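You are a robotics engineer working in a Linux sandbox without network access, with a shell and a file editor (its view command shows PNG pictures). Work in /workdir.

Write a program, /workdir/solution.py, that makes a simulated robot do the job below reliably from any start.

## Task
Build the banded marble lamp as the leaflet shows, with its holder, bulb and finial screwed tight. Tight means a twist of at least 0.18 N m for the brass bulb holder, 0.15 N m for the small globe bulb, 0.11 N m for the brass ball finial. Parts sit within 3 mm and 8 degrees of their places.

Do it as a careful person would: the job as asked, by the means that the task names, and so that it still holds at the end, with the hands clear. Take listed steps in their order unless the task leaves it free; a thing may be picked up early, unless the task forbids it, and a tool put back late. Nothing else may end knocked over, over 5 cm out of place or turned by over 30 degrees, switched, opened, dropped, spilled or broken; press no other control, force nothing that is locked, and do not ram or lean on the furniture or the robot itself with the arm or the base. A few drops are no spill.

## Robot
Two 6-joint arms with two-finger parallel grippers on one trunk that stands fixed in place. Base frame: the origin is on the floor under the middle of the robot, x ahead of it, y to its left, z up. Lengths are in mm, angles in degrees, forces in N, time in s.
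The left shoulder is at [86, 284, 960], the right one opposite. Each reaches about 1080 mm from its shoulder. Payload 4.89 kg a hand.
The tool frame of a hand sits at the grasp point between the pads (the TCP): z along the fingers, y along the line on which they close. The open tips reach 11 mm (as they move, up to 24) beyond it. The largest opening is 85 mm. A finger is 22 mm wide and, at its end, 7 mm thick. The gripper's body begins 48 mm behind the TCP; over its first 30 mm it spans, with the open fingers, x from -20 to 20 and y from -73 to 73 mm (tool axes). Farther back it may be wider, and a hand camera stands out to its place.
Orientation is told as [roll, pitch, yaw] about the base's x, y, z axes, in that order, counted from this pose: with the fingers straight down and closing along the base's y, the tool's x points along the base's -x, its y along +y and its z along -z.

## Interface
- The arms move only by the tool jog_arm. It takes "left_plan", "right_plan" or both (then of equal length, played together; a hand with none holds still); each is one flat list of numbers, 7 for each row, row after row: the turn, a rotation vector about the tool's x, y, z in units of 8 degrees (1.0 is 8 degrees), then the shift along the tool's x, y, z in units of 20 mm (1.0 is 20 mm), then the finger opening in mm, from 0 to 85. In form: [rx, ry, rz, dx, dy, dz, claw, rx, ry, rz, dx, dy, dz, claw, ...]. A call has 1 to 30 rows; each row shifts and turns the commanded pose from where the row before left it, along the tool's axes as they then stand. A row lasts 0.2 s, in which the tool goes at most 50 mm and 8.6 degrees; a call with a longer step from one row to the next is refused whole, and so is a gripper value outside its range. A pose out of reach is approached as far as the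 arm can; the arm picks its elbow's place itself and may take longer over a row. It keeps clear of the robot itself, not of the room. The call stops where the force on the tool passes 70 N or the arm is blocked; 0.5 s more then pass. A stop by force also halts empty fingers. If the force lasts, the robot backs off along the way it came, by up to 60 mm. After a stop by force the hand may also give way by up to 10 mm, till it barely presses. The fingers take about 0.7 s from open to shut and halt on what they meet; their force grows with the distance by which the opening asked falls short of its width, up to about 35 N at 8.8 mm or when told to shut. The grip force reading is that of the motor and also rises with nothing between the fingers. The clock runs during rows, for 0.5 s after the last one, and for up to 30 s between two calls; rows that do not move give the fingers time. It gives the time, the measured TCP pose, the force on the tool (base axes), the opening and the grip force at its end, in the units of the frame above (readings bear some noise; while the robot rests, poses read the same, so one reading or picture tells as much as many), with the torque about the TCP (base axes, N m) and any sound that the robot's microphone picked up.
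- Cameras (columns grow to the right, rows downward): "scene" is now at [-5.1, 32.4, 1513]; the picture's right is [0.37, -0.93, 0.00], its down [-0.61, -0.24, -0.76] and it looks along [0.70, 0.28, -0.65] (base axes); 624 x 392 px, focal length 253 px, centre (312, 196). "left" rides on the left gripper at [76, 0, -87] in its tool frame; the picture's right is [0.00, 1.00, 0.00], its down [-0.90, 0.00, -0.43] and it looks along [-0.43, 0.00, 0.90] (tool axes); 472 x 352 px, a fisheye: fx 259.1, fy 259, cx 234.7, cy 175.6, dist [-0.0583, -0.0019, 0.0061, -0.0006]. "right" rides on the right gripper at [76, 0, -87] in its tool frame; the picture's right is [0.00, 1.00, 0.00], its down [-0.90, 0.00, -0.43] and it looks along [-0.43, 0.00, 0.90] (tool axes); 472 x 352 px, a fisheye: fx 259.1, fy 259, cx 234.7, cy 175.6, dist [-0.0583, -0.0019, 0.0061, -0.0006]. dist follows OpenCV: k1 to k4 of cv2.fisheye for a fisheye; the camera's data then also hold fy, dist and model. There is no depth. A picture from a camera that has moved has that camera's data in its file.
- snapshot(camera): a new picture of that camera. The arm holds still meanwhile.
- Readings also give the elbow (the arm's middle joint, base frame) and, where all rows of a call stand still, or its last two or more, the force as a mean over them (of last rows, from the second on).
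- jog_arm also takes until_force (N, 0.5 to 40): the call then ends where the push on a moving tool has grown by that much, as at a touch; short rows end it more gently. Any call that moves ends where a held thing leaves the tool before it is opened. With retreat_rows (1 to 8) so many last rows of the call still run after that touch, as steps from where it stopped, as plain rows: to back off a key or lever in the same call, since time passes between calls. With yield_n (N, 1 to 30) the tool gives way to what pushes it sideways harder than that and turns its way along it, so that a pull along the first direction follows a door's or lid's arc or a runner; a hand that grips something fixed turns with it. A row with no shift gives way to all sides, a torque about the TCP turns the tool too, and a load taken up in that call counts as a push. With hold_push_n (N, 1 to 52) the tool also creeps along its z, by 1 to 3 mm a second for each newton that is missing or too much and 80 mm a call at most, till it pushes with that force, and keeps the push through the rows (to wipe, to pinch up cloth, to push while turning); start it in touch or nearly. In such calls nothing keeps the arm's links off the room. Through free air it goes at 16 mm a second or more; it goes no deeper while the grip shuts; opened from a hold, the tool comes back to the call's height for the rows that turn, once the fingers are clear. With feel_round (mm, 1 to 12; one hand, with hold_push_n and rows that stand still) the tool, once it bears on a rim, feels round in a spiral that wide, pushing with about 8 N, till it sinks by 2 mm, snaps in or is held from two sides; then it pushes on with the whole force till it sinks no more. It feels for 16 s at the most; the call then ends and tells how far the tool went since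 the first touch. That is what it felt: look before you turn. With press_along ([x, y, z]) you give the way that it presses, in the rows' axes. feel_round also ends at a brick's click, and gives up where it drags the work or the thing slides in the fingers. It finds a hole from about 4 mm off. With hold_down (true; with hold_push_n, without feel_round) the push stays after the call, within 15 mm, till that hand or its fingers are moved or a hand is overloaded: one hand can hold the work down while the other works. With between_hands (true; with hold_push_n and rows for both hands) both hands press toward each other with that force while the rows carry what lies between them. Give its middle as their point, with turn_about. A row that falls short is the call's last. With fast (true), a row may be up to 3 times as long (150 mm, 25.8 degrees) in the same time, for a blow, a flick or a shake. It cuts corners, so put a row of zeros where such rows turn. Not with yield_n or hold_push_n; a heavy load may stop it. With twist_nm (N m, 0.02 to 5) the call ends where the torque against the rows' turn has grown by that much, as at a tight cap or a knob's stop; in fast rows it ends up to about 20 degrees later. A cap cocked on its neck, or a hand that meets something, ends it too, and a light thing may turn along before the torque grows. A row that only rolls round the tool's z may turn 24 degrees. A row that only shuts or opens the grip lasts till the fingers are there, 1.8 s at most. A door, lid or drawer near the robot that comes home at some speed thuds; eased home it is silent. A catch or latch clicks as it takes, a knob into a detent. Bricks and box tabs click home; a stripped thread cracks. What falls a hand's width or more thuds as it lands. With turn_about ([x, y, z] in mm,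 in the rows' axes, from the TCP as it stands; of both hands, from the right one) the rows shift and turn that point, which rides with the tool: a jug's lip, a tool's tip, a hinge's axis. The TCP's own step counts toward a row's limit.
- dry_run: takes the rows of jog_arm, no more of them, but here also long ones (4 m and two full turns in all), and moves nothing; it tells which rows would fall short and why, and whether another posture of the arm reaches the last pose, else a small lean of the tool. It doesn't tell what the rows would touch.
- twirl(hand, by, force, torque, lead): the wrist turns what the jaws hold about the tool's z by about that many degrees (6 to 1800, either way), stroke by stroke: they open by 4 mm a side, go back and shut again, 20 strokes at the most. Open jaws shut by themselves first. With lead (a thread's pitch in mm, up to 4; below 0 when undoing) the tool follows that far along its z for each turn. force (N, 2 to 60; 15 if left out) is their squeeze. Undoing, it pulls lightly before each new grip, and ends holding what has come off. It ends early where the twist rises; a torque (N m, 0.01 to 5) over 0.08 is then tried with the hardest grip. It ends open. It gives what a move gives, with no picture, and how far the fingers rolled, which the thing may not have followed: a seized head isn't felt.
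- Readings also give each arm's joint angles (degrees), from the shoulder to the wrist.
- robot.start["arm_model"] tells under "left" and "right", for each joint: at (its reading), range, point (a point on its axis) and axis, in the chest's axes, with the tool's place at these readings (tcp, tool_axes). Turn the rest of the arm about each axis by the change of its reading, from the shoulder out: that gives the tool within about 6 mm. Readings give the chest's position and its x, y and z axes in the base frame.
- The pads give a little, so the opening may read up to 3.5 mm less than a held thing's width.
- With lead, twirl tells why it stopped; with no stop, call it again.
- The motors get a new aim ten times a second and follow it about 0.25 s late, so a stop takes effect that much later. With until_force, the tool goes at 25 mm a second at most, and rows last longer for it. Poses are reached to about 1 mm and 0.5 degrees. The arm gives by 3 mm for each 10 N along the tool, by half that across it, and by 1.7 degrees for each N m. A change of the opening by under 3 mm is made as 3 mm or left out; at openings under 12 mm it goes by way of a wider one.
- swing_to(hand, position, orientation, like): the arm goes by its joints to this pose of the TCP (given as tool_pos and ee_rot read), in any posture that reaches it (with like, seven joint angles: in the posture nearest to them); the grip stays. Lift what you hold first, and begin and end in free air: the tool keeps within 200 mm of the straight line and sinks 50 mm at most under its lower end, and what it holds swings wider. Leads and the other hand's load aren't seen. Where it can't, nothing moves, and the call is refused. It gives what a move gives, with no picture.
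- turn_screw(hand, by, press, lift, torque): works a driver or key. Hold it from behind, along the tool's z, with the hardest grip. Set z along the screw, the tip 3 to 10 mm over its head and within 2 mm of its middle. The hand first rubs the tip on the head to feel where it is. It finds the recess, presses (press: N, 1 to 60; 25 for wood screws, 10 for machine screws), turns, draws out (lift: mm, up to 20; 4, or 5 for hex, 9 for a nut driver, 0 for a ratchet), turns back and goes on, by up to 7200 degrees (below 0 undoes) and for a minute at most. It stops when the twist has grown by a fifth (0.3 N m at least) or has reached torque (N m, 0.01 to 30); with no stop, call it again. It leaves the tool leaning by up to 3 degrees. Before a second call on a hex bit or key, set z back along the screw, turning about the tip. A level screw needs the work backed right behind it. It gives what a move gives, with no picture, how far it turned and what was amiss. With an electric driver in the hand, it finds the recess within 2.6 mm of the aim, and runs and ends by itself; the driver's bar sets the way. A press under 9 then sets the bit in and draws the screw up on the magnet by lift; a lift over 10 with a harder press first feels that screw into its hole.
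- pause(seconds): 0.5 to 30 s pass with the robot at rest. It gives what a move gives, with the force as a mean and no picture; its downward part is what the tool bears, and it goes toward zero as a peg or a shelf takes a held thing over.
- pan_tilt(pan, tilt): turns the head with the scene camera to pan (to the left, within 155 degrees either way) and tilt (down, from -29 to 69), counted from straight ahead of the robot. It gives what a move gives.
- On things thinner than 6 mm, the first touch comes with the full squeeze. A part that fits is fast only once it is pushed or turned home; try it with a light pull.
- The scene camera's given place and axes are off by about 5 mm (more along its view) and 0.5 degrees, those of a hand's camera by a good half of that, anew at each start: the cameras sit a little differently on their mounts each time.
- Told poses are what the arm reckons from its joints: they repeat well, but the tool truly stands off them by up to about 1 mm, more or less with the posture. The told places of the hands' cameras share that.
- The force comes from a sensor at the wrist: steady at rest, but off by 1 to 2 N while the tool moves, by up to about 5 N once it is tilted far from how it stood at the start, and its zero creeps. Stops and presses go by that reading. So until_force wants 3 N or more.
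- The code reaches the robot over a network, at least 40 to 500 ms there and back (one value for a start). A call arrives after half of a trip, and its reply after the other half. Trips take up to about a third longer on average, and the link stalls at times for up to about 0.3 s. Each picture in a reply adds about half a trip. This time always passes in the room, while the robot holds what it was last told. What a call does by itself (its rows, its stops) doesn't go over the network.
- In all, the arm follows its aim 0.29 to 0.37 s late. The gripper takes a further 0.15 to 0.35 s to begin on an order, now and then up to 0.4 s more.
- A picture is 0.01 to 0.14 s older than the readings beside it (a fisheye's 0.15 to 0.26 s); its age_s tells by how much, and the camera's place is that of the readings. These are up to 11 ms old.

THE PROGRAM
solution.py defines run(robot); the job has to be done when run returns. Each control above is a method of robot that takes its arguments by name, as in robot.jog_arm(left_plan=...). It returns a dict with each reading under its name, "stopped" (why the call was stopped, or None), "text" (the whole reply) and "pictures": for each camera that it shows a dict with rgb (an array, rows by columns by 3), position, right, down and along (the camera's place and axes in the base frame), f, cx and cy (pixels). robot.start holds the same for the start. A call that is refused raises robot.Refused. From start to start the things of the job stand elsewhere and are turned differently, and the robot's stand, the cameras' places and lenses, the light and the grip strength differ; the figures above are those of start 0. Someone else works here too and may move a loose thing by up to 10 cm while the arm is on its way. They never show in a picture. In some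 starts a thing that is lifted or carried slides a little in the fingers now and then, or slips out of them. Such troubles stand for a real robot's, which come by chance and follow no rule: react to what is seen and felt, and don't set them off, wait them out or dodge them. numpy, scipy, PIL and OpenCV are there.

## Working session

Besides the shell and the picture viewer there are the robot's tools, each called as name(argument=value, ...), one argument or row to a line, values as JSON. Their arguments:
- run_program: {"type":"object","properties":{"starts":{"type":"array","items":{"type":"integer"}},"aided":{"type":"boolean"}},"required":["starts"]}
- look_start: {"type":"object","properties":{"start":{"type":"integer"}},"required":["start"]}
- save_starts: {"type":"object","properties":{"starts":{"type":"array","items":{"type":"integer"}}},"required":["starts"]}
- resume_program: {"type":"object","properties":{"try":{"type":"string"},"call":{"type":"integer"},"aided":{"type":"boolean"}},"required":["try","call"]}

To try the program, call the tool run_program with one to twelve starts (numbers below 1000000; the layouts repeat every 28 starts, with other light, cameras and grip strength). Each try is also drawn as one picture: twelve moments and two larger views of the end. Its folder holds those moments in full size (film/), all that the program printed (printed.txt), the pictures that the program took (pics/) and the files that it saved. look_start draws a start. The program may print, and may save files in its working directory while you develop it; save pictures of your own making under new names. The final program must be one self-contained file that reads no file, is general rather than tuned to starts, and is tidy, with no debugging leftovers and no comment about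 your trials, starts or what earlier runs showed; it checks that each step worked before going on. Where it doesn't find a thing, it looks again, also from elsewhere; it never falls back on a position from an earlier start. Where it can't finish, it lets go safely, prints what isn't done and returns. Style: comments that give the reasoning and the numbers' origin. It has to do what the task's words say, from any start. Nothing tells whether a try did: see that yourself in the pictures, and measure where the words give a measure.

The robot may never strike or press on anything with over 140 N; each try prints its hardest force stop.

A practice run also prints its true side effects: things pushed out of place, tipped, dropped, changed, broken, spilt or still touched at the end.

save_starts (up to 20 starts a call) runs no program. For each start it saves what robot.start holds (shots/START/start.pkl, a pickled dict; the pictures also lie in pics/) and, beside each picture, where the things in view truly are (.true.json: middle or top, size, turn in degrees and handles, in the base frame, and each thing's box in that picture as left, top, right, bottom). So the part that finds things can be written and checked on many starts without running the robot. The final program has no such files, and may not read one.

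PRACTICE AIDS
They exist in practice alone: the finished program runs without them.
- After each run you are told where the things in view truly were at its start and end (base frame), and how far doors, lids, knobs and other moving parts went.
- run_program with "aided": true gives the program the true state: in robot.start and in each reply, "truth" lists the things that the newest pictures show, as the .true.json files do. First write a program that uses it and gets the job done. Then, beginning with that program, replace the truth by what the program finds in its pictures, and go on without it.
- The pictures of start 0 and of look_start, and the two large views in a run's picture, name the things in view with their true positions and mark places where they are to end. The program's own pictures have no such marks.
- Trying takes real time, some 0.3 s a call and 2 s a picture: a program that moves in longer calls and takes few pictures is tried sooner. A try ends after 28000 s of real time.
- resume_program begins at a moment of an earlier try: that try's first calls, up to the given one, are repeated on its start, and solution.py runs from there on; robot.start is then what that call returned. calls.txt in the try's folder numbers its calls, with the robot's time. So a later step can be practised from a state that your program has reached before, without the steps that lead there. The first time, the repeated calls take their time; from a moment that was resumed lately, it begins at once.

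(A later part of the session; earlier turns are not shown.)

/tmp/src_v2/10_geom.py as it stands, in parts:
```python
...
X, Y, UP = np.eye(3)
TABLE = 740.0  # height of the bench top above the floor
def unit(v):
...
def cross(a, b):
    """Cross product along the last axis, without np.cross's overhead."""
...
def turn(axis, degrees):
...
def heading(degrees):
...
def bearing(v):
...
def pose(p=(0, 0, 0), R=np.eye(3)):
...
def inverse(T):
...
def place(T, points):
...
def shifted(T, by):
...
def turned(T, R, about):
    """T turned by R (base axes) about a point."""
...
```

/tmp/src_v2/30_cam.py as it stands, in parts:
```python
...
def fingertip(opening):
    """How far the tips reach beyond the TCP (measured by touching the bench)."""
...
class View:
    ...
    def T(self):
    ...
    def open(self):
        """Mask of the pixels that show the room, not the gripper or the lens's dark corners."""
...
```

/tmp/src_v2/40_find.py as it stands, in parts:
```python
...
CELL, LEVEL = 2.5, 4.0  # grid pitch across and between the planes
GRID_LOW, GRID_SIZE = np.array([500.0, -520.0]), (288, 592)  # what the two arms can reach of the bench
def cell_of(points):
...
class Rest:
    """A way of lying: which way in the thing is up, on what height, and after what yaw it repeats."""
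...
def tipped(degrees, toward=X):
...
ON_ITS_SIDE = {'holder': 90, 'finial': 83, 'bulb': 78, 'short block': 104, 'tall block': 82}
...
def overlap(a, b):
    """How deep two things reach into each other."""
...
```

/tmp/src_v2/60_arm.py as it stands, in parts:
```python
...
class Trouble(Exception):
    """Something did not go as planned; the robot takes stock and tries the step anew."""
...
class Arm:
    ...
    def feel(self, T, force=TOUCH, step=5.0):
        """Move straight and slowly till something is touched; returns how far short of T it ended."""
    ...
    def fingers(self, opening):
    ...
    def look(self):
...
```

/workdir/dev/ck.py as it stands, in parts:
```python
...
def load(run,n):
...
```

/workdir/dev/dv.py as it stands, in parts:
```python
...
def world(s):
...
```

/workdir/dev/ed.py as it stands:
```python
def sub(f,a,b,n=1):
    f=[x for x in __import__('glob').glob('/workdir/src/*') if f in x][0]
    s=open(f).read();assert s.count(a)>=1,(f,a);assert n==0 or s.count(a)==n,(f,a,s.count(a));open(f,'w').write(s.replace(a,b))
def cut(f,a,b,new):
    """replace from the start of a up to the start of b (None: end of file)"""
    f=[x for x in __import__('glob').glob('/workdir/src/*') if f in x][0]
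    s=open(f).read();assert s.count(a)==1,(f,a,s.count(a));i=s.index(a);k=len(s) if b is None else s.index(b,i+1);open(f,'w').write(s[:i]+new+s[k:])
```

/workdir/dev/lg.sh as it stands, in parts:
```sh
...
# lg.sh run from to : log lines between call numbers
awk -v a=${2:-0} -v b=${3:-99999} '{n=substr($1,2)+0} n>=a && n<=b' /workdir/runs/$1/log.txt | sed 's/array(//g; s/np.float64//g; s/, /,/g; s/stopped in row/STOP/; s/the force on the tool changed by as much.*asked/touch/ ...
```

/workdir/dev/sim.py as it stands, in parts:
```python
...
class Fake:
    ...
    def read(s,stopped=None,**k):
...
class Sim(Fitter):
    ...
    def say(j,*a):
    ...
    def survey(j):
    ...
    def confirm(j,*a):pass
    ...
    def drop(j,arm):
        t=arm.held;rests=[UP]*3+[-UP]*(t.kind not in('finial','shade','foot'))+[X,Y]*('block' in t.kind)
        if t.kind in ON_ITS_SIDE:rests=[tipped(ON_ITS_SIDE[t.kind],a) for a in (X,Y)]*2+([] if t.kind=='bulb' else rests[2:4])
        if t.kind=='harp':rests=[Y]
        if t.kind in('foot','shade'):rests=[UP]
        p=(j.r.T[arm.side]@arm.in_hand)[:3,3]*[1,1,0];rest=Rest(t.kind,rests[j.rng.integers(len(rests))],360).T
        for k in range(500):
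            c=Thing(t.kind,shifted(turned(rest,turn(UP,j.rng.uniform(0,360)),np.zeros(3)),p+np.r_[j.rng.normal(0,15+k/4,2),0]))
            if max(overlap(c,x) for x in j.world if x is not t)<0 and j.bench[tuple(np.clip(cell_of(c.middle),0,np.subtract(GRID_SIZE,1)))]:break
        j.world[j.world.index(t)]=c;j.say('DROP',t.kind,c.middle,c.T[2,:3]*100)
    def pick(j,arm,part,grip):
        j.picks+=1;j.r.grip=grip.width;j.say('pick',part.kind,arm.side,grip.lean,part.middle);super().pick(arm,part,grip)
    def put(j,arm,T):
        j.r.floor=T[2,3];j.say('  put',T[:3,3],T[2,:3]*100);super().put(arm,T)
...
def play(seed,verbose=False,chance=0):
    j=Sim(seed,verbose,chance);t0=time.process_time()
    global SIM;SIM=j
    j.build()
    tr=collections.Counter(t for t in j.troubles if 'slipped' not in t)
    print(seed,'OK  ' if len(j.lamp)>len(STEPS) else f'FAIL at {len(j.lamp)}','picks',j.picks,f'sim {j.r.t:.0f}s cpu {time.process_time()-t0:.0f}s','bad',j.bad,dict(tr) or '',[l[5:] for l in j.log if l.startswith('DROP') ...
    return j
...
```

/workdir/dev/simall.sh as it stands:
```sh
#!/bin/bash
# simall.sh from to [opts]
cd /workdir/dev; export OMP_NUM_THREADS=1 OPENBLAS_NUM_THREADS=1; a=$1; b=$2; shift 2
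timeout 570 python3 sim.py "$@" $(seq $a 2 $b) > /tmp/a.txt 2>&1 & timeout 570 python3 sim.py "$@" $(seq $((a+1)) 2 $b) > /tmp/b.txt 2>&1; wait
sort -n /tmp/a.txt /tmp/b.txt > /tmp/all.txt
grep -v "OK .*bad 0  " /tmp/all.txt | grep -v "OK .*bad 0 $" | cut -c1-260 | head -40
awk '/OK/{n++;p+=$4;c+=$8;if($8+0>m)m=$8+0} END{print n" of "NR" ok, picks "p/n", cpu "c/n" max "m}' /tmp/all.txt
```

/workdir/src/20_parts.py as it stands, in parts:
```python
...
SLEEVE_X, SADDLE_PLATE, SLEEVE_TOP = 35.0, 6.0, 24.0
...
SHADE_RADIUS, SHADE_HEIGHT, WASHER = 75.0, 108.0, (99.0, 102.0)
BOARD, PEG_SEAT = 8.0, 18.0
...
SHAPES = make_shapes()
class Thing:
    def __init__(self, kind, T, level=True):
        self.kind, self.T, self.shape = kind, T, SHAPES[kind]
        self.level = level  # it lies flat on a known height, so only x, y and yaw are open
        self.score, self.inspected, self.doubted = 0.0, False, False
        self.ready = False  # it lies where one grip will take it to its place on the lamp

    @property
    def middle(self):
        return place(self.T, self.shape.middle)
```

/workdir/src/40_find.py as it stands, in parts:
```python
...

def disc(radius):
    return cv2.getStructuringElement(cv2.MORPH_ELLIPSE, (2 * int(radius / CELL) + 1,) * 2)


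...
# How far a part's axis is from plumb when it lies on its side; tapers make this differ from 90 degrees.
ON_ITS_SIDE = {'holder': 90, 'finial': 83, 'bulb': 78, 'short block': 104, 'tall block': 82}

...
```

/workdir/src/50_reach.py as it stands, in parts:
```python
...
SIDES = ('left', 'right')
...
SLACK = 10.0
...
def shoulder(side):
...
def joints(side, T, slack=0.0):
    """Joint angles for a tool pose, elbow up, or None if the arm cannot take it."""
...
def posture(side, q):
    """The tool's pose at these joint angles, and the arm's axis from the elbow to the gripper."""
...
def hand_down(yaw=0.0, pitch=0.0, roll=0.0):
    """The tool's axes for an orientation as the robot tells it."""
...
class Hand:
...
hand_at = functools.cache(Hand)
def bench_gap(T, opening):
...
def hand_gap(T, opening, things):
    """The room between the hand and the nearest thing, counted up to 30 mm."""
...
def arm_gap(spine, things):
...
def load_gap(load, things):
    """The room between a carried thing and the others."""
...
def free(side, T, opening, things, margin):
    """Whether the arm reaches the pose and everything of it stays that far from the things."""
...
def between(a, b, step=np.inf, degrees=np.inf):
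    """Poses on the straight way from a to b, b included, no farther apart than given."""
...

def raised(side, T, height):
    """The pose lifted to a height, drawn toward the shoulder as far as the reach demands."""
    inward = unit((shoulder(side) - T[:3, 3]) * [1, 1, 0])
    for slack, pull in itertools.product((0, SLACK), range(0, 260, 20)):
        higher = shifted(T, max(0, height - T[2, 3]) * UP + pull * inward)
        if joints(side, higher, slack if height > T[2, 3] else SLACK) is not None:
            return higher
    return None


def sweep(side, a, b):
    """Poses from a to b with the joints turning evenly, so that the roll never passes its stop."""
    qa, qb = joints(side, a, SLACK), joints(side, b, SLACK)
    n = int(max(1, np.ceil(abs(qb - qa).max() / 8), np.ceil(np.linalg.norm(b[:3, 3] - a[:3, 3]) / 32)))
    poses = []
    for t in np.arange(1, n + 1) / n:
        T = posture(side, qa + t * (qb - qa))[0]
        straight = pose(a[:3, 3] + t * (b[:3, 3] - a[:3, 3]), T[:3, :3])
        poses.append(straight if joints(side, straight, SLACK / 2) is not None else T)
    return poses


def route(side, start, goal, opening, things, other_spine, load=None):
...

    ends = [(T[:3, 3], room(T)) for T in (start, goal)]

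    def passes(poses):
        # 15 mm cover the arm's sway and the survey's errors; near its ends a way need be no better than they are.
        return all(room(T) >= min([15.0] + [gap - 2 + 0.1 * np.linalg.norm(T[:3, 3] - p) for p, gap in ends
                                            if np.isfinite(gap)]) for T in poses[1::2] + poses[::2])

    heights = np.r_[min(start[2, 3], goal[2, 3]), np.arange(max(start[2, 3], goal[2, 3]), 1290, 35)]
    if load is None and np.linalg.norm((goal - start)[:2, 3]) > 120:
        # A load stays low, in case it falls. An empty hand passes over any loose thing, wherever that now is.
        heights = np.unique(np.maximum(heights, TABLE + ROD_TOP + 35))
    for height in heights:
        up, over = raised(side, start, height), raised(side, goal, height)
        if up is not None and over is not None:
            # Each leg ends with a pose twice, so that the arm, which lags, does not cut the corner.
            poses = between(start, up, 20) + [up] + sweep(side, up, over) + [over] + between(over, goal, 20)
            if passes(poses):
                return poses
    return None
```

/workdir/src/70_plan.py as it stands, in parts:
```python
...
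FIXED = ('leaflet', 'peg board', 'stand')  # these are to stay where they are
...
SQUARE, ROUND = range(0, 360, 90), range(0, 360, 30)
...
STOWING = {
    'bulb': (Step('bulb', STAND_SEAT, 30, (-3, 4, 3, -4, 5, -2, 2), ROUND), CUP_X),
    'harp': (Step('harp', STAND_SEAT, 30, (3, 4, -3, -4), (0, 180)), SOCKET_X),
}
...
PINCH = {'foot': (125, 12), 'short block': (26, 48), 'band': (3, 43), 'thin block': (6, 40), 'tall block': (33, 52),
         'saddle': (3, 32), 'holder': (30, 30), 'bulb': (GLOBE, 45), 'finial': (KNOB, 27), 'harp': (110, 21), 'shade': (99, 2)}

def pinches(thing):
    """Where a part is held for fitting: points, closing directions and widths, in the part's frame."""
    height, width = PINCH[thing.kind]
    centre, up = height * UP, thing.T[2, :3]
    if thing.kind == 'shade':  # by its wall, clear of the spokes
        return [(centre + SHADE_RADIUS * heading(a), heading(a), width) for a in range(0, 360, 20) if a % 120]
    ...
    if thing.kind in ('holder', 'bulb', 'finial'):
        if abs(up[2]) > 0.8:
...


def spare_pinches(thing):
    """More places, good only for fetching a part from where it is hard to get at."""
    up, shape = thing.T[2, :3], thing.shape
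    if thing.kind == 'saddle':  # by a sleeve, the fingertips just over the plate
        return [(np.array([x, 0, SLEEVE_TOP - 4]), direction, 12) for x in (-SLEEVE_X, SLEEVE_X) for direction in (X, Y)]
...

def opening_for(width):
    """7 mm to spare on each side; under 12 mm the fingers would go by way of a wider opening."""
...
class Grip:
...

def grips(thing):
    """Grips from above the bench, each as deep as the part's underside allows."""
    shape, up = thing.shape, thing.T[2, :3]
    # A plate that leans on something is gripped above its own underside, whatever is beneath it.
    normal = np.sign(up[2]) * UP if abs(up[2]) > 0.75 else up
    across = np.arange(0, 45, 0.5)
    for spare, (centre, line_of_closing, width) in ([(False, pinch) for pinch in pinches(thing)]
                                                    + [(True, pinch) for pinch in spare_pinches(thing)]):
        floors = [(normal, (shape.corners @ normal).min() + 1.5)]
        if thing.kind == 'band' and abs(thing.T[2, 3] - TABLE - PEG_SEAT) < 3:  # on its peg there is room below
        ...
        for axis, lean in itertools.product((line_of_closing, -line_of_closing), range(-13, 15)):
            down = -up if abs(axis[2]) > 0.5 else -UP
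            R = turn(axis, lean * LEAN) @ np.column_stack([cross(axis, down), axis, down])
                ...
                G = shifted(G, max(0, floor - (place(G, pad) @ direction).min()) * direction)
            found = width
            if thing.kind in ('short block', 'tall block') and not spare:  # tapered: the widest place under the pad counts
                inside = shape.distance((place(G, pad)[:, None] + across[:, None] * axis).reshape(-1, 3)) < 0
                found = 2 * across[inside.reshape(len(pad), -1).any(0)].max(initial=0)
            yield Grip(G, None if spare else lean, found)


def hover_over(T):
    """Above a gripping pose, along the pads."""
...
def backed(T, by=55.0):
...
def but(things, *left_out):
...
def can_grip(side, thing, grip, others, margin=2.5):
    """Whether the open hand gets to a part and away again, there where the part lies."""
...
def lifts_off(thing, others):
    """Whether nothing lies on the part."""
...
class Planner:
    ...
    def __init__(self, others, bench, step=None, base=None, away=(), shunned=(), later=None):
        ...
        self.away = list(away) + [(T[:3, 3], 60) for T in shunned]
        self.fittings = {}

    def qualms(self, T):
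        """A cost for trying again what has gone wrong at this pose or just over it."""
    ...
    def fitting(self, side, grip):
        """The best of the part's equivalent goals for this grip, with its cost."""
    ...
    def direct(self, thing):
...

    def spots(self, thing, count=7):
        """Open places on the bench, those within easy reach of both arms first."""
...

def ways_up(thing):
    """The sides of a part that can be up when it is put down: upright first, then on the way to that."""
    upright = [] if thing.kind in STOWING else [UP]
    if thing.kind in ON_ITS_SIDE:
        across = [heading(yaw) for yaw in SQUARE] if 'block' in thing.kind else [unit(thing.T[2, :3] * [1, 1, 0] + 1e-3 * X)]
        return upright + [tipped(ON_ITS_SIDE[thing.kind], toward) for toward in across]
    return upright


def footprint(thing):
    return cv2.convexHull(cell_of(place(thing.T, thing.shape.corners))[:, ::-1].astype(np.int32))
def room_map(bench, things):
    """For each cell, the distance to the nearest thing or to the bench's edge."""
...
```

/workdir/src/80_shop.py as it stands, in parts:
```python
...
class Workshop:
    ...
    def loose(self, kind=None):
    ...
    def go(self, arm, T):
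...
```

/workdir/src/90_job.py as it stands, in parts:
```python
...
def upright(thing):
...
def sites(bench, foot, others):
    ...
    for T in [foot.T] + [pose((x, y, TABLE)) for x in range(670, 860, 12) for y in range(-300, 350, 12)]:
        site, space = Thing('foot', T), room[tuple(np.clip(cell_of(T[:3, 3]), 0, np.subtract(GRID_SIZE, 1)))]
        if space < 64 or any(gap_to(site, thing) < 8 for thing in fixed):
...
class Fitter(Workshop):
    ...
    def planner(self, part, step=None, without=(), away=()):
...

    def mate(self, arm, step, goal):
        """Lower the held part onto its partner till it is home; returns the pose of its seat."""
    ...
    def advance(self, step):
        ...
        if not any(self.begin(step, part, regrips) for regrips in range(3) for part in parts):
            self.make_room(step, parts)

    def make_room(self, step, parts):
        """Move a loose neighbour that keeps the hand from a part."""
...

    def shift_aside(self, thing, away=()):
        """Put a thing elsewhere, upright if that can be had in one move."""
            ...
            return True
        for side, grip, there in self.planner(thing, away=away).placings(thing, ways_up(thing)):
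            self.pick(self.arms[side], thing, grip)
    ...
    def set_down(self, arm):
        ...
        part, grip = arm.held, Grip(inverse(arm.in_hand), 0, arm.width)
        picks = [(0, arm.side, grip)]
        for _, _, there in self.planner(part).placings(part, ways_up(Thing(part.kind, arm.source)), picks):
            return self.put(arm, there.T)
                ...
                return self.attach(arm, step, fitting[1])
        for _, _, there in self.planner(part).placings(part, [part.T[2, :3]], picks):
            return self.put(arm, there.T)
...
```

```bash
cd /workdir/dev; export OMP_NUM_THREADS=1 OPENBLAS_NUM_THREADS=1; cut -c1-60 /tmp/all.txt | awk '{printf "%s:%s ", $1, $(NF>8?8:NF)}'; echo; cat > t32.py <<'E'
from sim import *
import dv
old=dv.route
def dbg(side,start,goal,opening,things,other,load=None):
    r=old(side,start,goal,opening,things,other,load)
    if r is None:
        print(side,'from',start[:3,3],joints(side,start,10),'to',goal[:3,3],joints(side,goal,10),load and load[0])
        def why(T):
            q=joints(side,T,SLACK)
            if q is None:return (-99,'reach')
            sp=posture(side,q)[1];o=[(bench_gap(T,opening),'bench'),(cdist(sp,other).min()-130,'other')]
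            for t in things:
                o+=[(hand_gap(T,opening,[t]),'hand:'+t.kind),(arm_gap(sp,[t])+10,'arm:'+t.kind)]
                if load:o.append((load_gap(Thing(load[0],T@load[1]),[t]),'load:'+t.kind))
            g,w=min(o);return int(g),w
        print('  ends',why(start),why(goal))
        for h in range(940,1290,105):
            u,o=raised(side,start,h),raised(side,goal,h)
            if u is None or o is None:print('  ',h,'unreachable',u is None,o is None);continue
            print('  ',h,[min(map(why,P)) for P in (between(start,u,20),sweep(side,u,o),between(o,goal,20))])
        raise SystemExit
    return r
dv.route=dbg
a=sys.argv[1:];c=0
if '-d' in a:i=a.index('-d');c=float(a[i+1]);del a[i:i+2]
for s in a:
    try:play(int(s),False,c)
    except SystemExit:pass
E
python3 t32.py 20 3
```

```text
0:22s 1:27s 2:33s 3:24s 4:38s 5:19s 6:39s 7:19s 8:31s 9:25s 10:44s 11:78s 12:24s 13:40s 14:24s 15:32s 16:30s 17:38s 18:34s 19:19s 20:219s 22:25s 24:22s 
left from [730. 150. 844.] [ -1.  39.  91. 129.  51.  88.] to [852.  64. 821.] [  21.   57.   76.  173.  110. -158.] None
  ends (14, 'hand:foot') (14, 'hand:foot')
   940 [(14, 'hand:foot'), (15, 'hand:foot'), (14, 'hand:foot')]
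   1045 [(14, 'hand:foot'), (30, 'hand:band'), (14, 'hand:foot')]
   1150 [(14, 'hand:foot'), (30, 'hand:band'), (14, 'hand:foot')]
   1255 [(14, 'hand:foot'), (30, 'hand:band'), (14, 'hand:foot')]
left from [834.  37. 908.] [  17.   59.   36.   94.   90. -121.] to [ 660.    2. 1151.] [ 24.  34.  45.  78.  90. -86.] shade
  ends (29, 'load:foot') (30, 'hand:band')
   940 [(29, 'hand:harp'), (-15, 'load:bulb'), (30, 'hand:band')]
   1045 [(29, 'hand:harp'), (-3, 'load:harp'), (30, 'hand:band')]
   1150 [(12, 'load:bulb'), (16, 'load:harp'), (30, 'hand:band')]
   1255 [(-1, 'load:bulb'), (30, 'hand:band'), (30, 'hand:band')]
```

```bash
cd /workdir/dev; export OMP_NUM_THREADS=1 OPENBLAS_NUM_THREADS=1; timeout 200 python3 -m cProfile -o /tmp/p.prof sim.py -v 11 | head -50; python3 -c "
import pstats;pstats.Stats('/tmp/p.prof').sort_stats('cumtime').print_stats(28)" | tail -32 | cut -c1-130
```

```text
2.5 survey 13
5.7 pick saddle left 2 [742. 217. 757.]
5.8   put [ 730. -240.  740.] [  0.   0. 100.]
9.0 pick holder right 4 [716. 114. 755.]
9.2   put [ 840. -320.  740.] [  0.   0. 100.]
11.0 pick bulb right 3 [ 859. -177.  758.]
11.1   mate bulb 12.0
48.0 pick foot left 1 [881. 152. 821.]
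48.2   put [730. 108. 740.] [  0.   0. 100.]
82.1 pick short block left 3 [874. 436. 756.]
82.2   mate short block 26
86.3 pick finial right 6 [821. -30. 752.]
86.5   put [ 818. -190.  750.] [99.  0. 12.]
89.3 pick finial left 4 [ 820. -170.  752.]
89.5   put [860. 420. 740.] [  0.   0. 100.]
90.1 pick band left 3 [770. 547. 761.]
90.2   mate band 58
90.3 pick thin block left 3 [936. 545. 746.]
90.4   mate thin block 64
90.6 pick band left 3 [764. 472. 761.]
90.7   mate band 76
90.8 pick thin block left 3 [742. 650. 746.]
90.9   mate thin block 82
91.1 pick band left 3 [758. 397. 761.]
91.2   mate band 94
91.4 pick tall block left 3 [876. 307. 762.]
91.4   mate tall block 100
91.6 pick saddle right 0 [ 730. -240.  752.]
91.7   mate saddle 144
92.1 pick holder right 0 [ 840. -320.  760.]
92.2   mate holder 150
93.1 pick bulb left 0 [716.  -1. 788.]
93.3   mate bulb 168
93.8 pick harp left 0 [ 724. -106.  817.]
94.0   mate harp 150
94.3 pick shade right 1 [950. -45. 794.]
94.4   mate shade 166
94.9 pick finial left 0 [860. 420. 760.]
95.0   mate finial 268.5
11 OK   picks 19 sim 1053s cpu 94s bad 0  

   ncalls  tottime  percall  cumtime  percall filename:lineno(function)
    380/1    0.097    0.000   95.161   95.161 {built-in method builtins.exec}
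        1    0.000    0.000   95.161   95.161 sim.py:1(<module>)
        1    0.000    0.000   93.654   93.654 sim.py:111(play)
        1    0.000    0.000   93.650   93.650 <string>:2075(build)
       19    0.000    0.000   92.787    4.884 <string>:2069(next_move)
     1396    0.005    0.000   84.538    0.061 {built-in method builtins.any}
       23    0.001    0.000   82.794    3.600 <string>:1967(begin)
       19    0.001    0.000   81.896    4.310 <string>:1979(prepare)
   322/23    0.006    0.000   77.758    3.381 <string>:1488(plan)
       17    0.000    0.000   77.653    4.568 <string>:1987(<genexpr>)
      344    0.055    0.000   57.841    0.168 <string>:1444(direct)
     7165    0.331    0.000   56.950    0.008 <string>:1382(can_grip)
    19893    0.462    0.000   49.992    0.003 <string>:1036(free)
        4    0.001    0.000   45.935   11.484 <string>:1933(set_up_foot)
8658/8040    0.057    0.000   35.978    0.004 {built-in method builtins.all}
    17516    0.071    0.000   29.630    0.002 <string>:1389(<genexpr>)
      328    0.107    0.000   23.823    0.073 <string>:1468(placings)
      374    0.237    0.001   21.247    0.057 <string>:1414(picks)
    21491    2.827    0.000   21.232    0.001 <string>:1006(hand_gap)
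    43847    3.683    0.000   19.227    0.000 <string>:1337(grips)
    20203    4.670    0.000   14.554    0.001 <string>:1019(arm_gap)
    61371    6.236    0.000   13.494    0.000 <string>:903(joints)
  1133916    8.826    0.000    9.397    0.000 <string>:61(place)
   149598    1.195    0.000    8.987    0.000 <string>:31(turn)
    21775    3.616    0.000    8.124    0.000 <string>:927(posture)
   149598    7.701    0.000    7.701    0.000 {Rodrigues}
   936756    0.823    0.000    7.183    0.000 <string>:302(middle)
```

```bash
cd /workdir/dev; python3 - <<'E'
from ed import *
cut('20','    @property\n    def middle',None,'''    @property
    def T(self):
        return self._T

    @T.setter
    def T(self, T):
        self._T, self.middle = T, place(T, self.shape.middle)

''')
sub('20',"self.kind, self.T, self.shape = kind, T, SHAPES[kind]","self.kind, self.shape, self.T = kind, SHAPES[kind], T")
cut('50','def raised(','def sweep','''def ascent(side, T, height):
    """Poses from T up to a height, drawn toward the shoulder as far as the reach demands; None if out of reach."""
    inward, poses, pull = unit((shoulder(side) - T[:3, 3]) * [1, 1, 0]), [T], 0
    slack = 0 if joints(side, T) is not None else SLACK
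    for above in between(T, shifted(T, (height - T[2, 3]) * UP), 20) if height > T[2, 3] else ():
        while joints(side, shifted(above, pull * inward), slack) is None:
            pull += 8
            if pull > 260:
                return None
        poses.append(shifted(above, pull * inward))
    return poses if joints(side, T, SLACK) is not None else None


''')
cut('50','    def passes(poses):','    heights = ','''    def passes(poses):
        # 15 mm cover the arm's sway and the survey's errors; near its ends a way need be no better than they are.
        return all(room(T) >= min([15.0] + [gap - 2 + np.linalg.norm((T[:3, 3] - p) * [0.1, 0.1, 0.02]) for p, gap in ends
                                            if np.isfinite(gap)]) for T in poses[1::2] + poses[::2])

''')
cut('50','        up, over = raised','            if passes','''        up, down = ascent(side, start, height), ascent(side, goal, height)
        if up and down:
            # Each leg ends with a pose twice, so that the arm, which lags, does not cut the corner.
            poses = up[1:] + up[-1:] + sweep(side, up[-1], down[-1]) + down[::-1]
''')
# cached grips
sub('70','''def pinches(thing):
    """Where a part is held for fitting: points, closing directions and widths, in the part's frame."""
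    height, width = PINCH[thing.kind]
    centre, up = height * UP, thing.T[2, :3]
''','''def pinches(kind, up):
    """Where a part is held for fitting: points, closing directions and widths. All is in the part's frame."""
    centre, width = PINCH[kind][0] * UP, PINCH[kind][1]
''')
s=open('../src/70_plan.py').read()
a=s.index('def pinches(');b=s.index('def hover_over')
t=s[a:b].replace('thing.kind','kind').replace('def spare_pinches(thing):','def spare_pinches(kind, up):').replace("    up, shape = thing.T[2, :3], thing.shape\n","    shape = SHAPES[kind]\n")
t=t.replace('''def grips(thing):
    """Grips from above the bench, each as deep as the part's underside allows."""
    shape, up = thing.shape, thing.T[2, :3]
''','''def grips(thing):
    return grips_for(thing.kind, tuple(thing.T[2, :3].round(3)), thing.kind == 'band' and abs(thing.T[2, 3] - TABLE - PEG_SEAT) < 3)


@functools.lru_cache(64)
def grips_for(kind, up, on_peg):
    """Grips from above the bench, each as deep as the part's underside allows."""
    shape, up, found = SHAPES[kind], unit(up), []
''').replace('in pinches(thing)','in pinches(kind, up)').replace('spare_pinches(thing)','spare_pinches(kind, up)')
t=t.replace("if kind == 'band' and abs(thing.T[2, 3] - TABLE - PEG_SEAT) < 3:  # on its peg there is room below","if on_peg:  # there is room below")
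t=t.replace('found = width','widest = width').replace('found = 2 *','widest = 2 *').replace("            yield Grip(G, None if spare else lean, found)\n","            found.append(Grip(G, None if spare else lean, widest))\n    return found\n")
open('../src/70_plan.py','w').write(s[:a]+t+s[b:])
cut('70','    def spots(self','def ways_up','''    def spots(self, thing):
        """Open places on the bench, those within easy reach of both arms first."""
        room = room_map(self.bench, self.others + self.later)
        cells = np.argwhere(room[::4, ::4] > min(thing.shape.radius, SHADE_RADIUS) + 18) * 4
        places = np.column_stack([GRID_LOW + CELL * cells, np.zeros(len(cells))])
        reach = np.sort([np.linalg.norm((places - shoulder(side))[:, :2], axis=1) for side in SIDES], axis=0)
        worth = np.minimum(room[tuple(cells.T)], 120) - np.maximum(reach[0] - 800, 0) - 0.25 * np.maximum(reach[1] - 840, 0)
        for point, distance in self.away:
            worth -= 3 * np.maximum(distance - np.linalg.norm((places - point)[:, :2], axis=1), 0)
        found = []
        while len(found) < 16 and worth.max(initial=-np.inf) > -300:
            found.append(places[worth.argmax()])
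            worth[np.linalg.norm(places - found[-1], axis=1) < 70] = -np.inf
        return found

    def usable_picks(self, thing):
        return [(cost, side, grip) for cost, side, grip in self.picks(thing) if can_grip(side, thing, grip, self.others)]

    def placings(self, kind, picks, ups, spots):
        """For each spot, a way to put the part there by one of the picks, with one of the given sides up."""
        for up in ups:
            rest, options = Rest(kind, up, 360).T, []
            for cost, side, grip in picks:
                tool = rest @ grip.G
                if abs(tool[2, 1]) < 0.3 and tool[2, 2] < -0.42 and bench_gap(tool, grip.opening) > 0.5:
                    options.append((cost + 2 * (1 + tool[2, 2]) + (tool[2, 0] < -0.1), side, grip))
            options.sort(key=lambda option: option[0])
            options = [option for side in SIDES for option in [option for option in options if option[1] == side][:4]]
            options.sort(key=lambda option: option[0])
            for spot in spots:
                for off, (_, side, grip) in itertools.product((0, 45, -45, 90, -90, 135, -135, 180), options):
                    yaw = bearing(spot - shoulder(side)) + off + 20 - bearing(cross(UP, (rest @ grip.G)[:3, 1]))
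                    there = Thing(kind, shifted(turned(rest, turn(UP, yaw), np.zeros(3)), spot))
                    T = there.T @ grip.G
                    if joints(side, backed(T)) is not None and not self.qualms(T) and can_grip(side, there, grip, self.others, 8):
                        yield side, grip, there
                        break

    def plan(self, thing, regrips):
        if not regrips:
            return self.direct(thing)
        picks = self.usable_picks(thing)
        if picks and self.last_spots is None:
            # The last regrip is worth trying only where the upright part can then be had for fitting.
            self.last_spots = list(itertools.islice((spot for spot in self.spots(thing) if thing.kind in STOWING
                                                     or self.direct(Thing(thing.kind, pose(spot + TABLE * UP)))), 6))
        if picks and self.last_spots:
            ups, spots = (ways_up(thing), self.spots(thing)[:6]) if regrips > 1 else (ways_up(thing)[:1], self.last_spots)
            for side, grip, there in self.placings(thing.kind, picks, ups, spots):
                rest = self.plan(there, regrips - 1)
                if rest:
                    return [(side, grip, there.T)] + rest
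        return None


''')
sub('70',"        self.fittings = {}\n","        self.fittings, self.last_spots = {}, None\n")
sub('90','''        for side, grip, there in self.planner(thing, away=away).placings(thing, ways_up(thing)):''','''        planner = self.planner(thing, away=away)
        for side, grip, there in planner.placings(thing.kind, planner.usable_picks(thing), ways_up(thing), planner.spots(thing)):''')
sub('90','''        picks = [(0, arm.side, grip)]
        for _, _, there in self.planner(part).placings(part, ways_up(Thing(part.kind, arm.source)), picks):''','''        planner, picks = self.planner(part), [(0, arm.side, grip)]
        for _, _, there in planner.placings(part.kind, picks, ways_up(Thing(part.kind, arm.source)), planner.spots(part)):''')
sub('90',"self.planner(part).placings(part, [part.T[2, :3]], picks)","planner.placings(part.kind, picks, [part.T[2, :3]], planner.spots(part))")
E
./simall.sh 0 27;  awk '{printf "%s:%s/%s ", $1, $4, $8}' /tmp/all.txt
```

```text
28 of 28 ok, picks 18.1786, cpu 22.9286 max 32
0:17/18s 1:19/28s 2:19/23s 3:18/20s 4:18/24s 5:17/15s 6:20/26s 7:17/14s 8:18/20s 9:18/19s 10:18/32s 11:19/26s 12:19/20s 13:19/26s 14:18/20s 15:19/29s 16:19/28s 17:19/31s 18:20/28s 19:17/15s 20:17/19s 21:18/31s 22:17/18s 23:20/28s 24:17/20s 25:16/18s 26:19/28s 27:17/18s 
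```

```bash
cd /workdir/dev; python3 - <<'E'
s=open('sim.py').read()
s=s.replace("""        j.picks+=1;j.r.grip""","""        if j.chance and j.rng.random()<.06 and part.kind!='harp' and part.T[2,3]<TABLE+30 and not(part.kind=='bulb' and upright(part)):
            for k in range(200):
                rest=Rest(part.kind,UP if upright(part) else tipped(ON_ITS_SIDE.get(part.kind,0)),360).T
                c=Thing(part.kind,shifted(turned(rest,turn(UP,j.rng.uniform(0,360)),np.zeros(3)),part.middle*[1,1,0]+heading(j.rng.uniform(0,360))*j.rng.uniform(30,100)))
                if max(overlap(c,x) for x in j.world if x is not part)<-3 and room_map(j.bench,[])[tuple(np.clip(cell_of(c.middle),0,np.subtract(GRID_SIZE,1)))]>c.shape.radius*.8:
                    j.world[j.world.index(part)]=c;j.say('DROP moved',c.kind,c.middle);raise Trouble('slipped/moved')
        j.picks+=1;j.r.grip""")
s=s.replace("c.middle,c.T[2,:3]*100)","c.middle[:2],(c.T[2,:3]).round().astype(int))")
open('sim.py','w').write(s)
E
./simall.sh 28 55 -d 0.002
```

```text
31 FAIL at 8 picks 14 sim 1157s cpu 29s bad 0 {'no grip on the saddle is free': 7} ['band [745.  58.] [0 0 1]', 'moved band [784. 564. 743.]', 'saddle [834. 244.] [ 0  0 -1]']
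38 FAIL at 12 picks 15 sim 1348s cpu 40s bad 0 {'no grip on the shade is free': 8} ['moved shade [1064.  -18.  794.]', 'moved thin block [719. 425. 746.]']
39 FAIL at 6 picks 12 sim 1026s cpu 34s bad 0 {'no grip on the band is free': 7} ['moved band [837. 459. 743.]', 'band [819. 343.] [ 0  0 -1]']
42 FAIL at 13 picks 19 sim 1451s cpu 29s bad 0 {'no grip on the finial is free': 7} ['moved band [751. 571. 743.]', 'moved thin block [729. 247. 746.]', 'finial [678. 143.] [0 1 0]']
48 FAIL at 5 picks 13 sim 996s cpu 31s bad 0 {'no grip on the thin block is free': 5} ['finial [678. 246.] [0 1 0]', 'thin block [691. 156.] [0 0 1]', 'thin block [683. 155.] [0 0 1]', 'thin block [676. 157.] [1 0 0]']
51 FAIL at 8 picks 20 sim 1577s cpu 50s bad 0 {'no grip on the saddle is free': 6} ['moved holder [788. 204. 754.]', 'moved finial [1004.  162.  752.]', 'finial [954. 183.] [0 0 1]', 'thin block [807. 281.] [0 1 0]', 'tall block [732. 216.] [1 0 0]', 'saddle [
52 FAIL at 6 picks 13 sim 1139s cpu 33s bad 0 {'no grip on the band is free': 7} ['finial [680. 172.] [0 1 0]', 'finial [643. 200.] [1 0 0]', 'band [679. -81.] [0 0 1]']
55 FAIL at 5 picks 11 sim 962s cpu 26s bad 0 {'no grip on the thin block is free': 8} ['thin block [704. 121.] [0 0 1]']
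20 of 28 ok, picks 20.95, cpu 28.9 max 57
```

```bash
cd /workdir/dev; export OMP_NUM_THREADS=1 OPENBLAS_NUM_THREADS=1; python3 why.py -d 0.002 38 39 42 48 52 55 2>&1 | grep -v FAIL | cut -c1-400
```

```text
    shade [1064.  -18.  794.] up [  0.   0. 100.] lifts True {'r hand:shade': 8, 'l arm:harp': 2, 'l arm:foot': 3}
    band [819. 343. 743.] up [   0.    0. -100.] lifts True {'l hand:tall block': 3, 'l hand:peg board': 16, 'l bench': 8, 'l FREE lean 11 fit False': 1, 'l FREE lean 12 fit False': 1, 'l FREE lean 13 fit False': 1}
    finial [678. 143. 752.] up [ 0. 99. 12.] lifts True {'l hand:foot': 30, 'r hand:foot': 26, 'r bench': 4, 'l bench': 4}
    thin block [704. 121. 746.] up [  0.   0. 100.] lifts True {'l hand:foot': 31, 'r hand:foot': 21, 'l bench': 9, 'r bench': 8}
```

View /tmp/m.png

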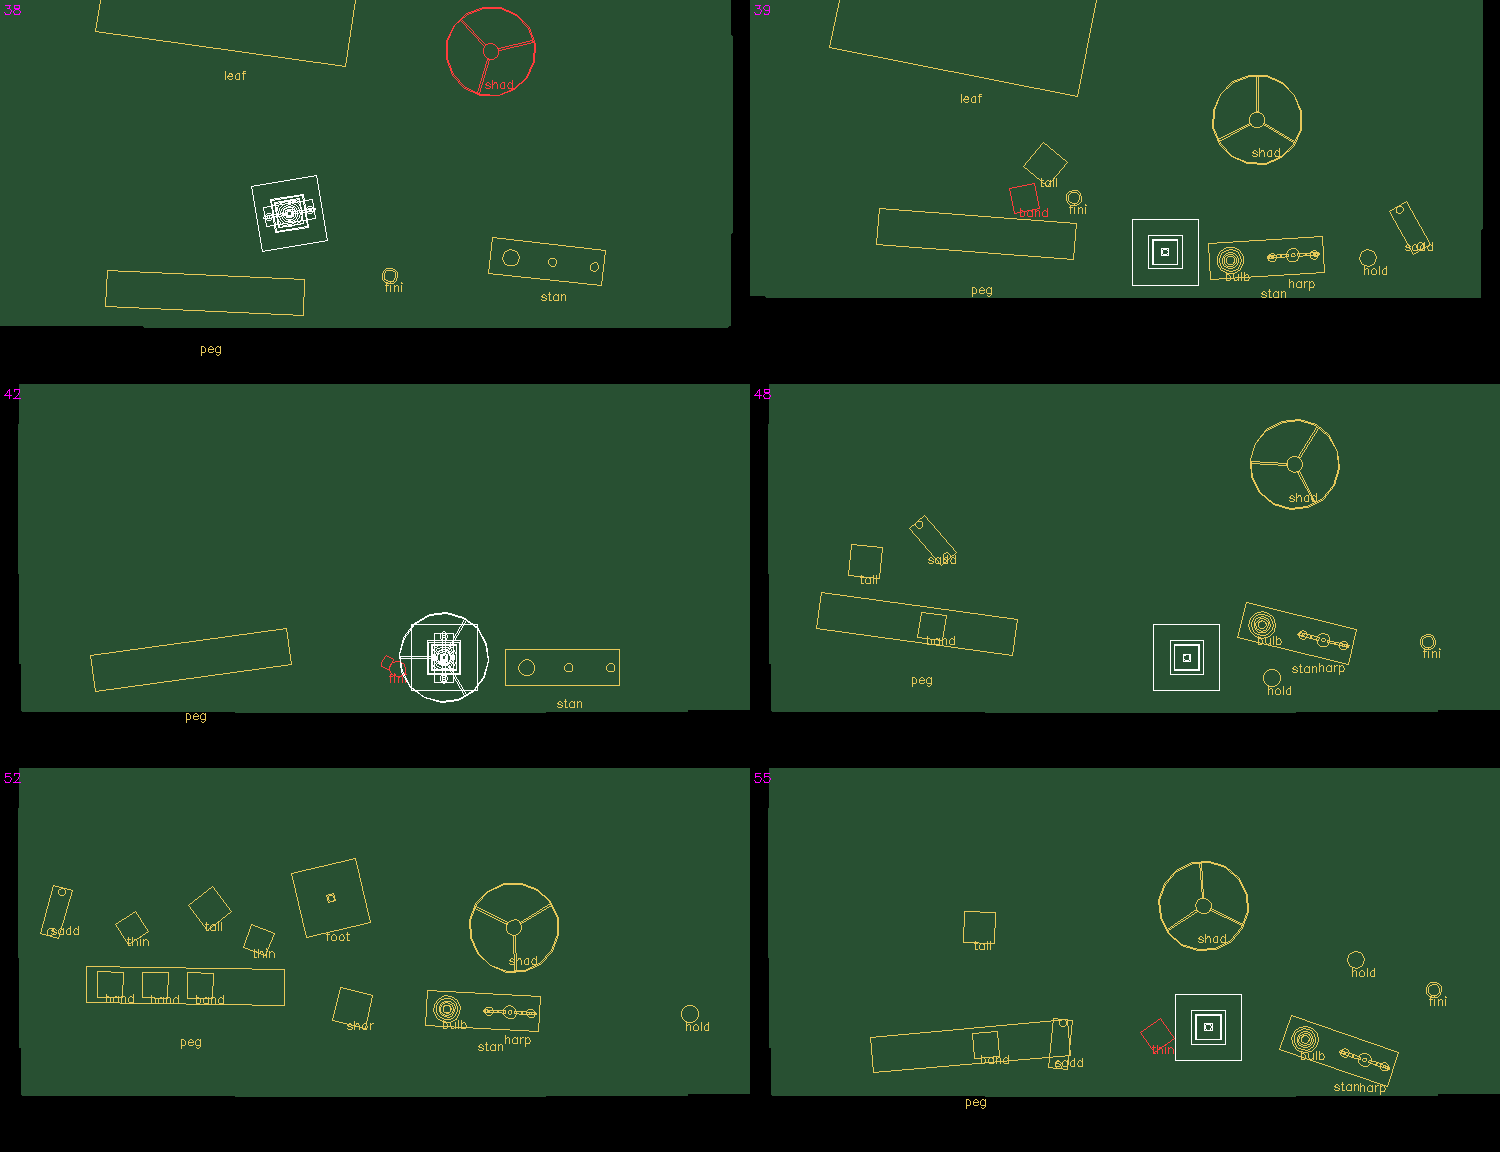

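```bash
cd /workdir; for s in 30 31 32 34 37; do echo == $s; grep -B4 "slipped out" runs/020_start$s/log.txt | sed 's/array(//g; s/np.float64//g; s/, /,/g; s/ F \[[^]]*\] T \[[^]]*\]//' | cut -c1-170; done; cd dev; cat > t33.py <<'E'
from dv import *
t=Thing('shade',pose((1064,-18,740),turn(UP,100)))
for g in grips(t):
    T=t.T@g.G
    if joints('right',T) is not None:
        h=hand_at(round(g.opening));P=place(inverse(T)@t.T,t.shape.skin);d=(h.planes[...,:3]@P.T+h.planes[...,3:]).max(1)
        i=np.unravel_index(d.argmin(),d.shape)
        print(g.lean,round(bearing(g.G[:3,3])),round(hand_gap(T,g.opening,[t]),1),i[0],round(d.min(),1),t.shape.skin[i[1]],joints('right',hover_over(T)) is not None)
E
python3 t33.py
```

```text
== 30
[157 383s]     jog_a l 5 {'until_force': 9} [856.9,626.1,787.6] [0.0,38.8,102.6] w 39.9  
[158 384s]     jog_a l 4  [856.8,626.1,820.7] [0.1,38.8,102.6] w 39.9  
[158 384s] MATE thin block
[159 389s]     jog_a l 25  [748.1,80.8,939.1] [-0.1,38.0,90.1] w 0.0 stopped in row 21 (left hand): the held thing left the tool; the commanded  {'heard': 'thud'}
[159 389s] TROUBLE the thin block has slipped out
--
[283 773s]     jog_a l 5 {'until_force': 9} [915.8,504.5,787.5] [-0.4,0.0,87.3] w 32.0  
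[284 775s]     jog_a l 4  [916.0,504.6,819.9] [-0.4,0.0,87.3] w 32.0  
[284 775s] MATE saddle
[285 781s]     jog_a l 30  [833.5,244.7,946.3] [0.3,-0.1,0.5] w 0.0 stopped in row 26 (left hand): the held thing left the tool; the commanded  {'heard': 'thud'}
[285 781s] TROUBLE the saddle has slipped out
== 31
[307 978s]     jog_a r 8 {'until_force': 5.0} [741.5,-285.0,895.2] [-0.8,-0.8,-117.6] w 35.6  
[308 980s]     jog_a r 4 {'until_force': 5.0} [742.1,-286.6,876.7] [-1.1,-1.0,-117.6] w 35.6  
[309 982s]     jog_a r 3  [742.1,-286.5,876.7] [-1.2,-1.1,-117.6] w 21.6  
[310 984s]     jog_a r 5 {'until_force': 9} [741.2,-286.5,898.7] [-1.2,-1.1,-117.6] w 5.6 stopped in row 5 (right hand): the held thing left the tool; the commanded  
[310 984s] TROUBLE the harp has slipped out
== 32
[257 661s]     jog_a l 5 {'until_force': 9} [850.4,290.2,787.3] [0.0,0.4,10.9] w 31.9  
[258 662s]     jog_a l 4  [849.9,290.2,819.8] [0.0,0.4,10.9] w 31.9  
[258 662s] MATE saddle
[259 669s]     jog_a l 30  [741.3,44.1,946.0] [0.0,0.3,-89.7] w 0.0 stopped in row 30 (left hand): the held thing left the tool; the commanded  
[259 669s] TROUBLE the saddle has slipped out
== 34
[208 585s]     jog_a l 5 {'until_force': 9} [851.6,677.9,808.4] [0.4,38.5,-67.1] w 51.6  
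[209 586s]     jog_a l 4  [851.6,678.5,841.3] [0.4,38.5,-67.1] w 51.6  
[209 586s] MATE tall block
[210 589s]     jog_a l 28  [787.0,477.4,889.0] [8.6,5.0,-6.0] w 34.1 stopped in row 11 (left hand): the held thing left the tool; the commanded  
[210 589s] TROUBLE the tall block has slipped out
== 37
[75 189s] TROUBLE the foot did not meet the bench where it should
[75 189s] CKPT 0  cpu 24
[75 189s] PUT [770.  60. 740.] [0. 0. 1.]
[76 192s]     jog_a l 30  [745.4,14.3,926.9] [-20.6,13.8,42.9] w 0.0 stopped in row 12 (left hand): the held thing left the tool; the commanded  
[76 192s] TROUBLE the foot has slipped out
-5 30 -7.2 8 -7.2 [ 37.5   64.95 108.  ] True
-4 29 -2.5 8 0.1 [ 46.17  59.1  108.  ] True
-5 50 -4.8 8 -4.8 [  7.84  74.59 108.  ] True
-4 49 -2.1 8 -1.1 [ 18.14  72.77 108.  ] True
4 49 -2.1 3 -1.1 [ 18.14  72.77 108.  ] True
5 50 -4.8 3 -4.8 [  7.84  74.59 108.  ] True
-5 70 -7.2 8 -7.2 [-13.02  73.86 108.  ] True
-4 69 -1.8 8 0.1 [ -2.62  74.95 108.  ] True
4 69 -1.8 3 0.1 [ -2.62  74.95 108.  ] True
5 70 -7.2 3 -7.2 [-13.02  73.86 108.  ] True
4 151 -2.5 8 -1.0 [-41.94  62.18 108.  ] True
-5 150 -4.8 3 -4.8 [-32.88  67.41 108.  ] True
-4 151 -2.5 3 -1.0 [-41.94  62.18 108.  ] True
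-5 170 -7.3 3 -7.3 [-57.45  48.21 108.  ] True
-4 171 -2.5 3 0.1 [-63.6   39.74 108.  ] True
```

```bash
cd /workdir/dev; python3 - <<'E'
from ed import *
cut('70','def spare_pinches','def opening_for','''def spare_pinches(kind, up):
    """More places, good only for fetching a part from where it is hard to get at."""
    shape, lying = SHAPES[kind], abs(up[2]) < 0.6
    if kind == 'saddle' and lying:  # by the faces of its plate
        return [(np.array([0, 10 * np.sign(up[1]), SADDLE_PLATE / 2]), UP, SADDLE_PLATE)]
    if kind == 'saddle' and up[2] > 0:  # by a sleeve
        return [(np.array([x, 0, SLEEVE_TOP - 4]), direction, 12) for x in (-SLEEVE_X, SLEEVE_X) for direction in (X, Y)]
    if kind == 'shade':  # less deep, so that the hand can lean farther
        return [(centre + 6 * UP, direction, width) for centre, direction, width in pinches(kind, up)]
    if lying and kind not in ('foot', 'harp'):  # from end to end
        along = unit(UP - up[2] * up)
        low, high = np.sort(shape.corners @ along)[[0, -1]]
        return [(shape.middle + ((low + high) / 2 - shape.middle @ along) * along, along, high - low)]
    return []


''')
sub('70',"if kind == 'saddle' and spare:","if kind == 'saddle' and width == 12:")
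sub('70',"down = -up if abs(axis[2]) > 0.5 else -UP","down = unit(axis * (axis @ up) - up) if abs(axis[2]) > 0.5 else -UP")
cut('70','def ways_up','def footprint','''def ways_up(thing):
    """The sides of a part that can be up when it is put down: upright first, then on the way to that."""
    upright = [] if thing.kind in STOWING else [UP]
    if thing.kind not in ON_ITS_SIDE:
        return upright
    across = {'saddle': (0, 180), 'harp': (90, 270), 'short block': SQUARE, 'tall block': SQUARE}
    return upright + [tipped(ON_ITS_SIDE[thing.kind], heading(yaw)) for yaw in across.get(thing.kind, [bearing(thing.T[2, :3])])]


''')
sub('40',"ON_ITS_SIDE = {'holder': 90, 'finial': 83, 'bulb': 78, 'short block': 104, 'tall block': 82}","ON_ITS_SIDE = {'holder': 90, 'finial': 83, 'bulb': 78, 'short block': 104, 'tall block': 82, 'saddle': 90, 'harp': 85, 'shade': 90}")
sub('70','''    def plan(self, thing, regrips):''','''    def pushes(self, thing):
        """Ways to push a part to where it can be gripped: the side, and the shut hand's first and last pose."""
        edge, ends = room_map(self.bench, []), []
        squeeze = min(load_gap(thing, self.others), 0) - 1.5  # it may touch, or seem to cut into, what it lies against
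        for way in map(heading, range(0, 360, 20)):
            for far in range(15, 125, 15):
                there = Thing(thing.kind, shifted(thing.T, far * way))
                gap = load_gap(there, self.others)
                if gap < squeeze or edge[cell_on_grid(there.middle)] < thing.shape.radius + 10:
                    break
                if far % 30 == 0:
                    ends.append((far / 6 - gap, way, far, there))
        lowest = max(place(thing.T, thing.shape.corners)[:, 2].min() - TABLE, 0) + 2.5
        hands = [turn(heading(toward), lean) @ hand_down(yaw) for lean in (0, 25, 50) for toward in range(0, 360 if lean else 1, 45)
                 for yaw in range(0, 360, 45)]
        for _, way, far, there in sorted(ends, key=lambda end: end[0])[:14]:
            if not any(can_grip(side, there, grip, self.others) for _, side, grip in self.picks(there)):
                continue
            for R, side in itertools.product(hands, SIDES):
                T = pose(thing.middle - fingertip(0) * R[:, 2], R)
                T = shifted(T, (lowest - bench_gap(T, 0)) * UP)
                if joints(side, T) is not None:
                    first = next(T for T in between(T, shifted(T, -150 * way), 5) if hand_gap(T, 0, [thing]) > 5)
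                    last = shifted(first, (far + 6) * way)
                    if (not self.qualms(first) and all(free(side, T, 0, self.others, 2) for T in [first] + between(first, last, 25))
                            and all(free(side, backed(T), 0, self.others, 6) for T in (first, last))):
                        yield side, first, last

    def plan(self, thing, regrips):''')
sub('40','''def disc(''','''def cell_on_grid(point):
    return tuple(np.clip(cell_of(point), 0, np.subtract(GRID_SIZE, 1)))


def disc(''')
sub('90',"room[tuple(np.clip(cell_of(T[:3, 3]), 0, np.subtract(GRID_SIZE, 1)))]","room[cell_on_grid(T[:3, 3])]")
cut('90','    def make_room(self','    def shift_aside','''    def make_room(self, step, part):
        """Move a loose neighbour that keeps the hand from a part, or else get the part itself into the open."""
        def is_key(other):
            planner = self.planner(part, step, [other])
            return lifts_off(part, planner.others) and (planner.plan(part, 0) or planner.plan(part, 1))

        near = [other for other in but(self.loose(), part) if other.kind not in FIXED + ('harp',)
                and np.linalg.norm(other.middle - part.middle) < 130 + other.shape.radius]
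        near.sort(key=lambda other: -overlap(part, other))
        for thing in itertools.chain(filter(is_key, near), [part], (other for other in near if overlap(part, other) > -30)):
            if self.shift_aside(thing, [(part.middle, 170)]):
                return
        for side, first, last in self.planner(part).pushes(part):
            return self.push(self.arms[side], part, first, last)
        raise Trouble(f'no grip on the {step.kind} is free', part)

''')
sub('90',"self.make_room(step, parts)","self.make_room(step, max(parts, key=lambda part: load_gap(part, but(self.things, part))))")
sub('90','''    def mate(self, arm''','''    def push(self, arm, part, first, last):
        """Slide a part along the bench with the shut fingers, and see where it has gone."""
        self.go(arm, backed(first))
        self.confirm([part], [arm.look()])
        arm.fingers(0)
        self.shunned.append(first)
        if arm.feel(first) < 3:
            arm.feel(last, force=8)
        arm.feel(backed(shifted(arm.tool, 4 * unit((first - last)[:3, 3]))), force=12)
        part.doubted = True
        self.survey()

    def mate(self, arm''')
s=open('sim.py').read()
s=s.replace("""    def put(j,arm,T):""","""    def push(j,arm,part,first,last):
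        j.r.grip=0;j.say('PUSH',part.kind,arm.side,part.middle,(last-first)[:3,3],first[:3,2]*100);j.pushed=True
        v=(last-first)[:3,3];c=Thing(part.kind,shifted(part.T,v-6*unit(v)));j.world[j.world.index(part)]=c;super().push(arm,part,first,last)
    def put(j,arm,T):""")
s=s.replace("not in('finial','shade','foot'))","not in('finial','shade','foot','band','thin block'))").replace("        if t.kind in ON_ITS_SIDE:rests=","        if t.kind=='saddle':rests=[UP,UP,-UP,tipped(119,Y)]\n        elif t.kind in ON_ITS_SIDE:rests=").replace("rests=[Y]","rests=[tipped(85,Y)]").replace("if t.kind in('foot','shade'):rests=[UP]","if t.kind=='foot':rests=[UP]")
s=s.replace("if l.startswith('DROP')]","if l.startswith(('DROP','PUSH'))]")
open('sim.py','w').write(s)
E
./simall.sh 28 55 -d 0.002; grep -c PUSH /tmp/all.txt
```

```text
                ~~~~^^^^^^^^^^^^
                ~~~~^^^^^^^^^^^^
    for s in a: play(int(s),v,c)
    for s in a: play(int(s),v,c)
    j.build()
    j.build()
    ~~~~~~~^^
    ~~~~~~~^^
  File "/workdir/dev/sim.py", line 124, in play
  File "/workdir/dev/sim.py", line 124, in play
  File "/workdir/dev/sim.py", line 131, in <module>
  File "/workdir/dev/sim.py", line 131, in <module>
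  File "<string>", line 1532, in pushes
  File "<string>", line 1532, in pushes
  File "<string>", line 2070, in advance
  File "<string>", line 2070, in advance
  File "<string>", line 2084, in make_room
  File "<string>", line 2084, in make_room
  File "<string>", line 2147, in next_move
  File "<string>", line 2147, in next_move
  File "<string>", line 2159, in build
  File "<string>", line 2159, in build
RuntimeError: generator raised StopIteration
RuntimeError: generator raised StopIteration
StopIteration
StopIteration
The above exception was the direct cause of the following exception:
The above exception was the direct cause of the following exception:
Traceback (most recent call last):
Traceback (most recent call last):
Traceback (most recent call last):
Traceback (most recent call last):
31 FAIL at 8 picks 52 sim 1723s cpu 56s bad 0  ['band [745.  58.] [0 0 1]', 'moved band [784. 564. 743.]', 'saddle [834. 244.] [0 1 0]']
38 FAIL at 12 picks 15 sim 1348s cpu 33s bad 0 {'no grip on the shade is free': 8} ['moved shade [1064.  -18.  794.]', 'moved thin block [719. 425. 746.]']
40 FAIL at 8 picks 50 sim 2065s cpu 66s bad 14  ['band [779.  28.] [0 0 1]', 'moved saddle [848. 196. 752.]', 'saddle [860. 198.] [ 0  0 -1]', 'saddle [ 757. -326.] [0 1 0]', 'saddle [ 805. -204.] [0 1 0]', 'saddle right [ 805. -204.  751.] [34. 12.  0.] [  0.
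42 FAIL at 13 picks 25 sim 1459s cpu 47s bad 0 {'the left arm finds no free way': 7} ['moved band [751. 571. 743.]', 'moved thin block [729. 247. 746.]', 'finial [678. 143.] [0 1 0]', 'finial left [678. 143. 752.] [62. 23.  0.] [ -0. -42. -91.]']
18 of 59 ok, picks 22.7222, cpu 23.8889 max 99
0
```

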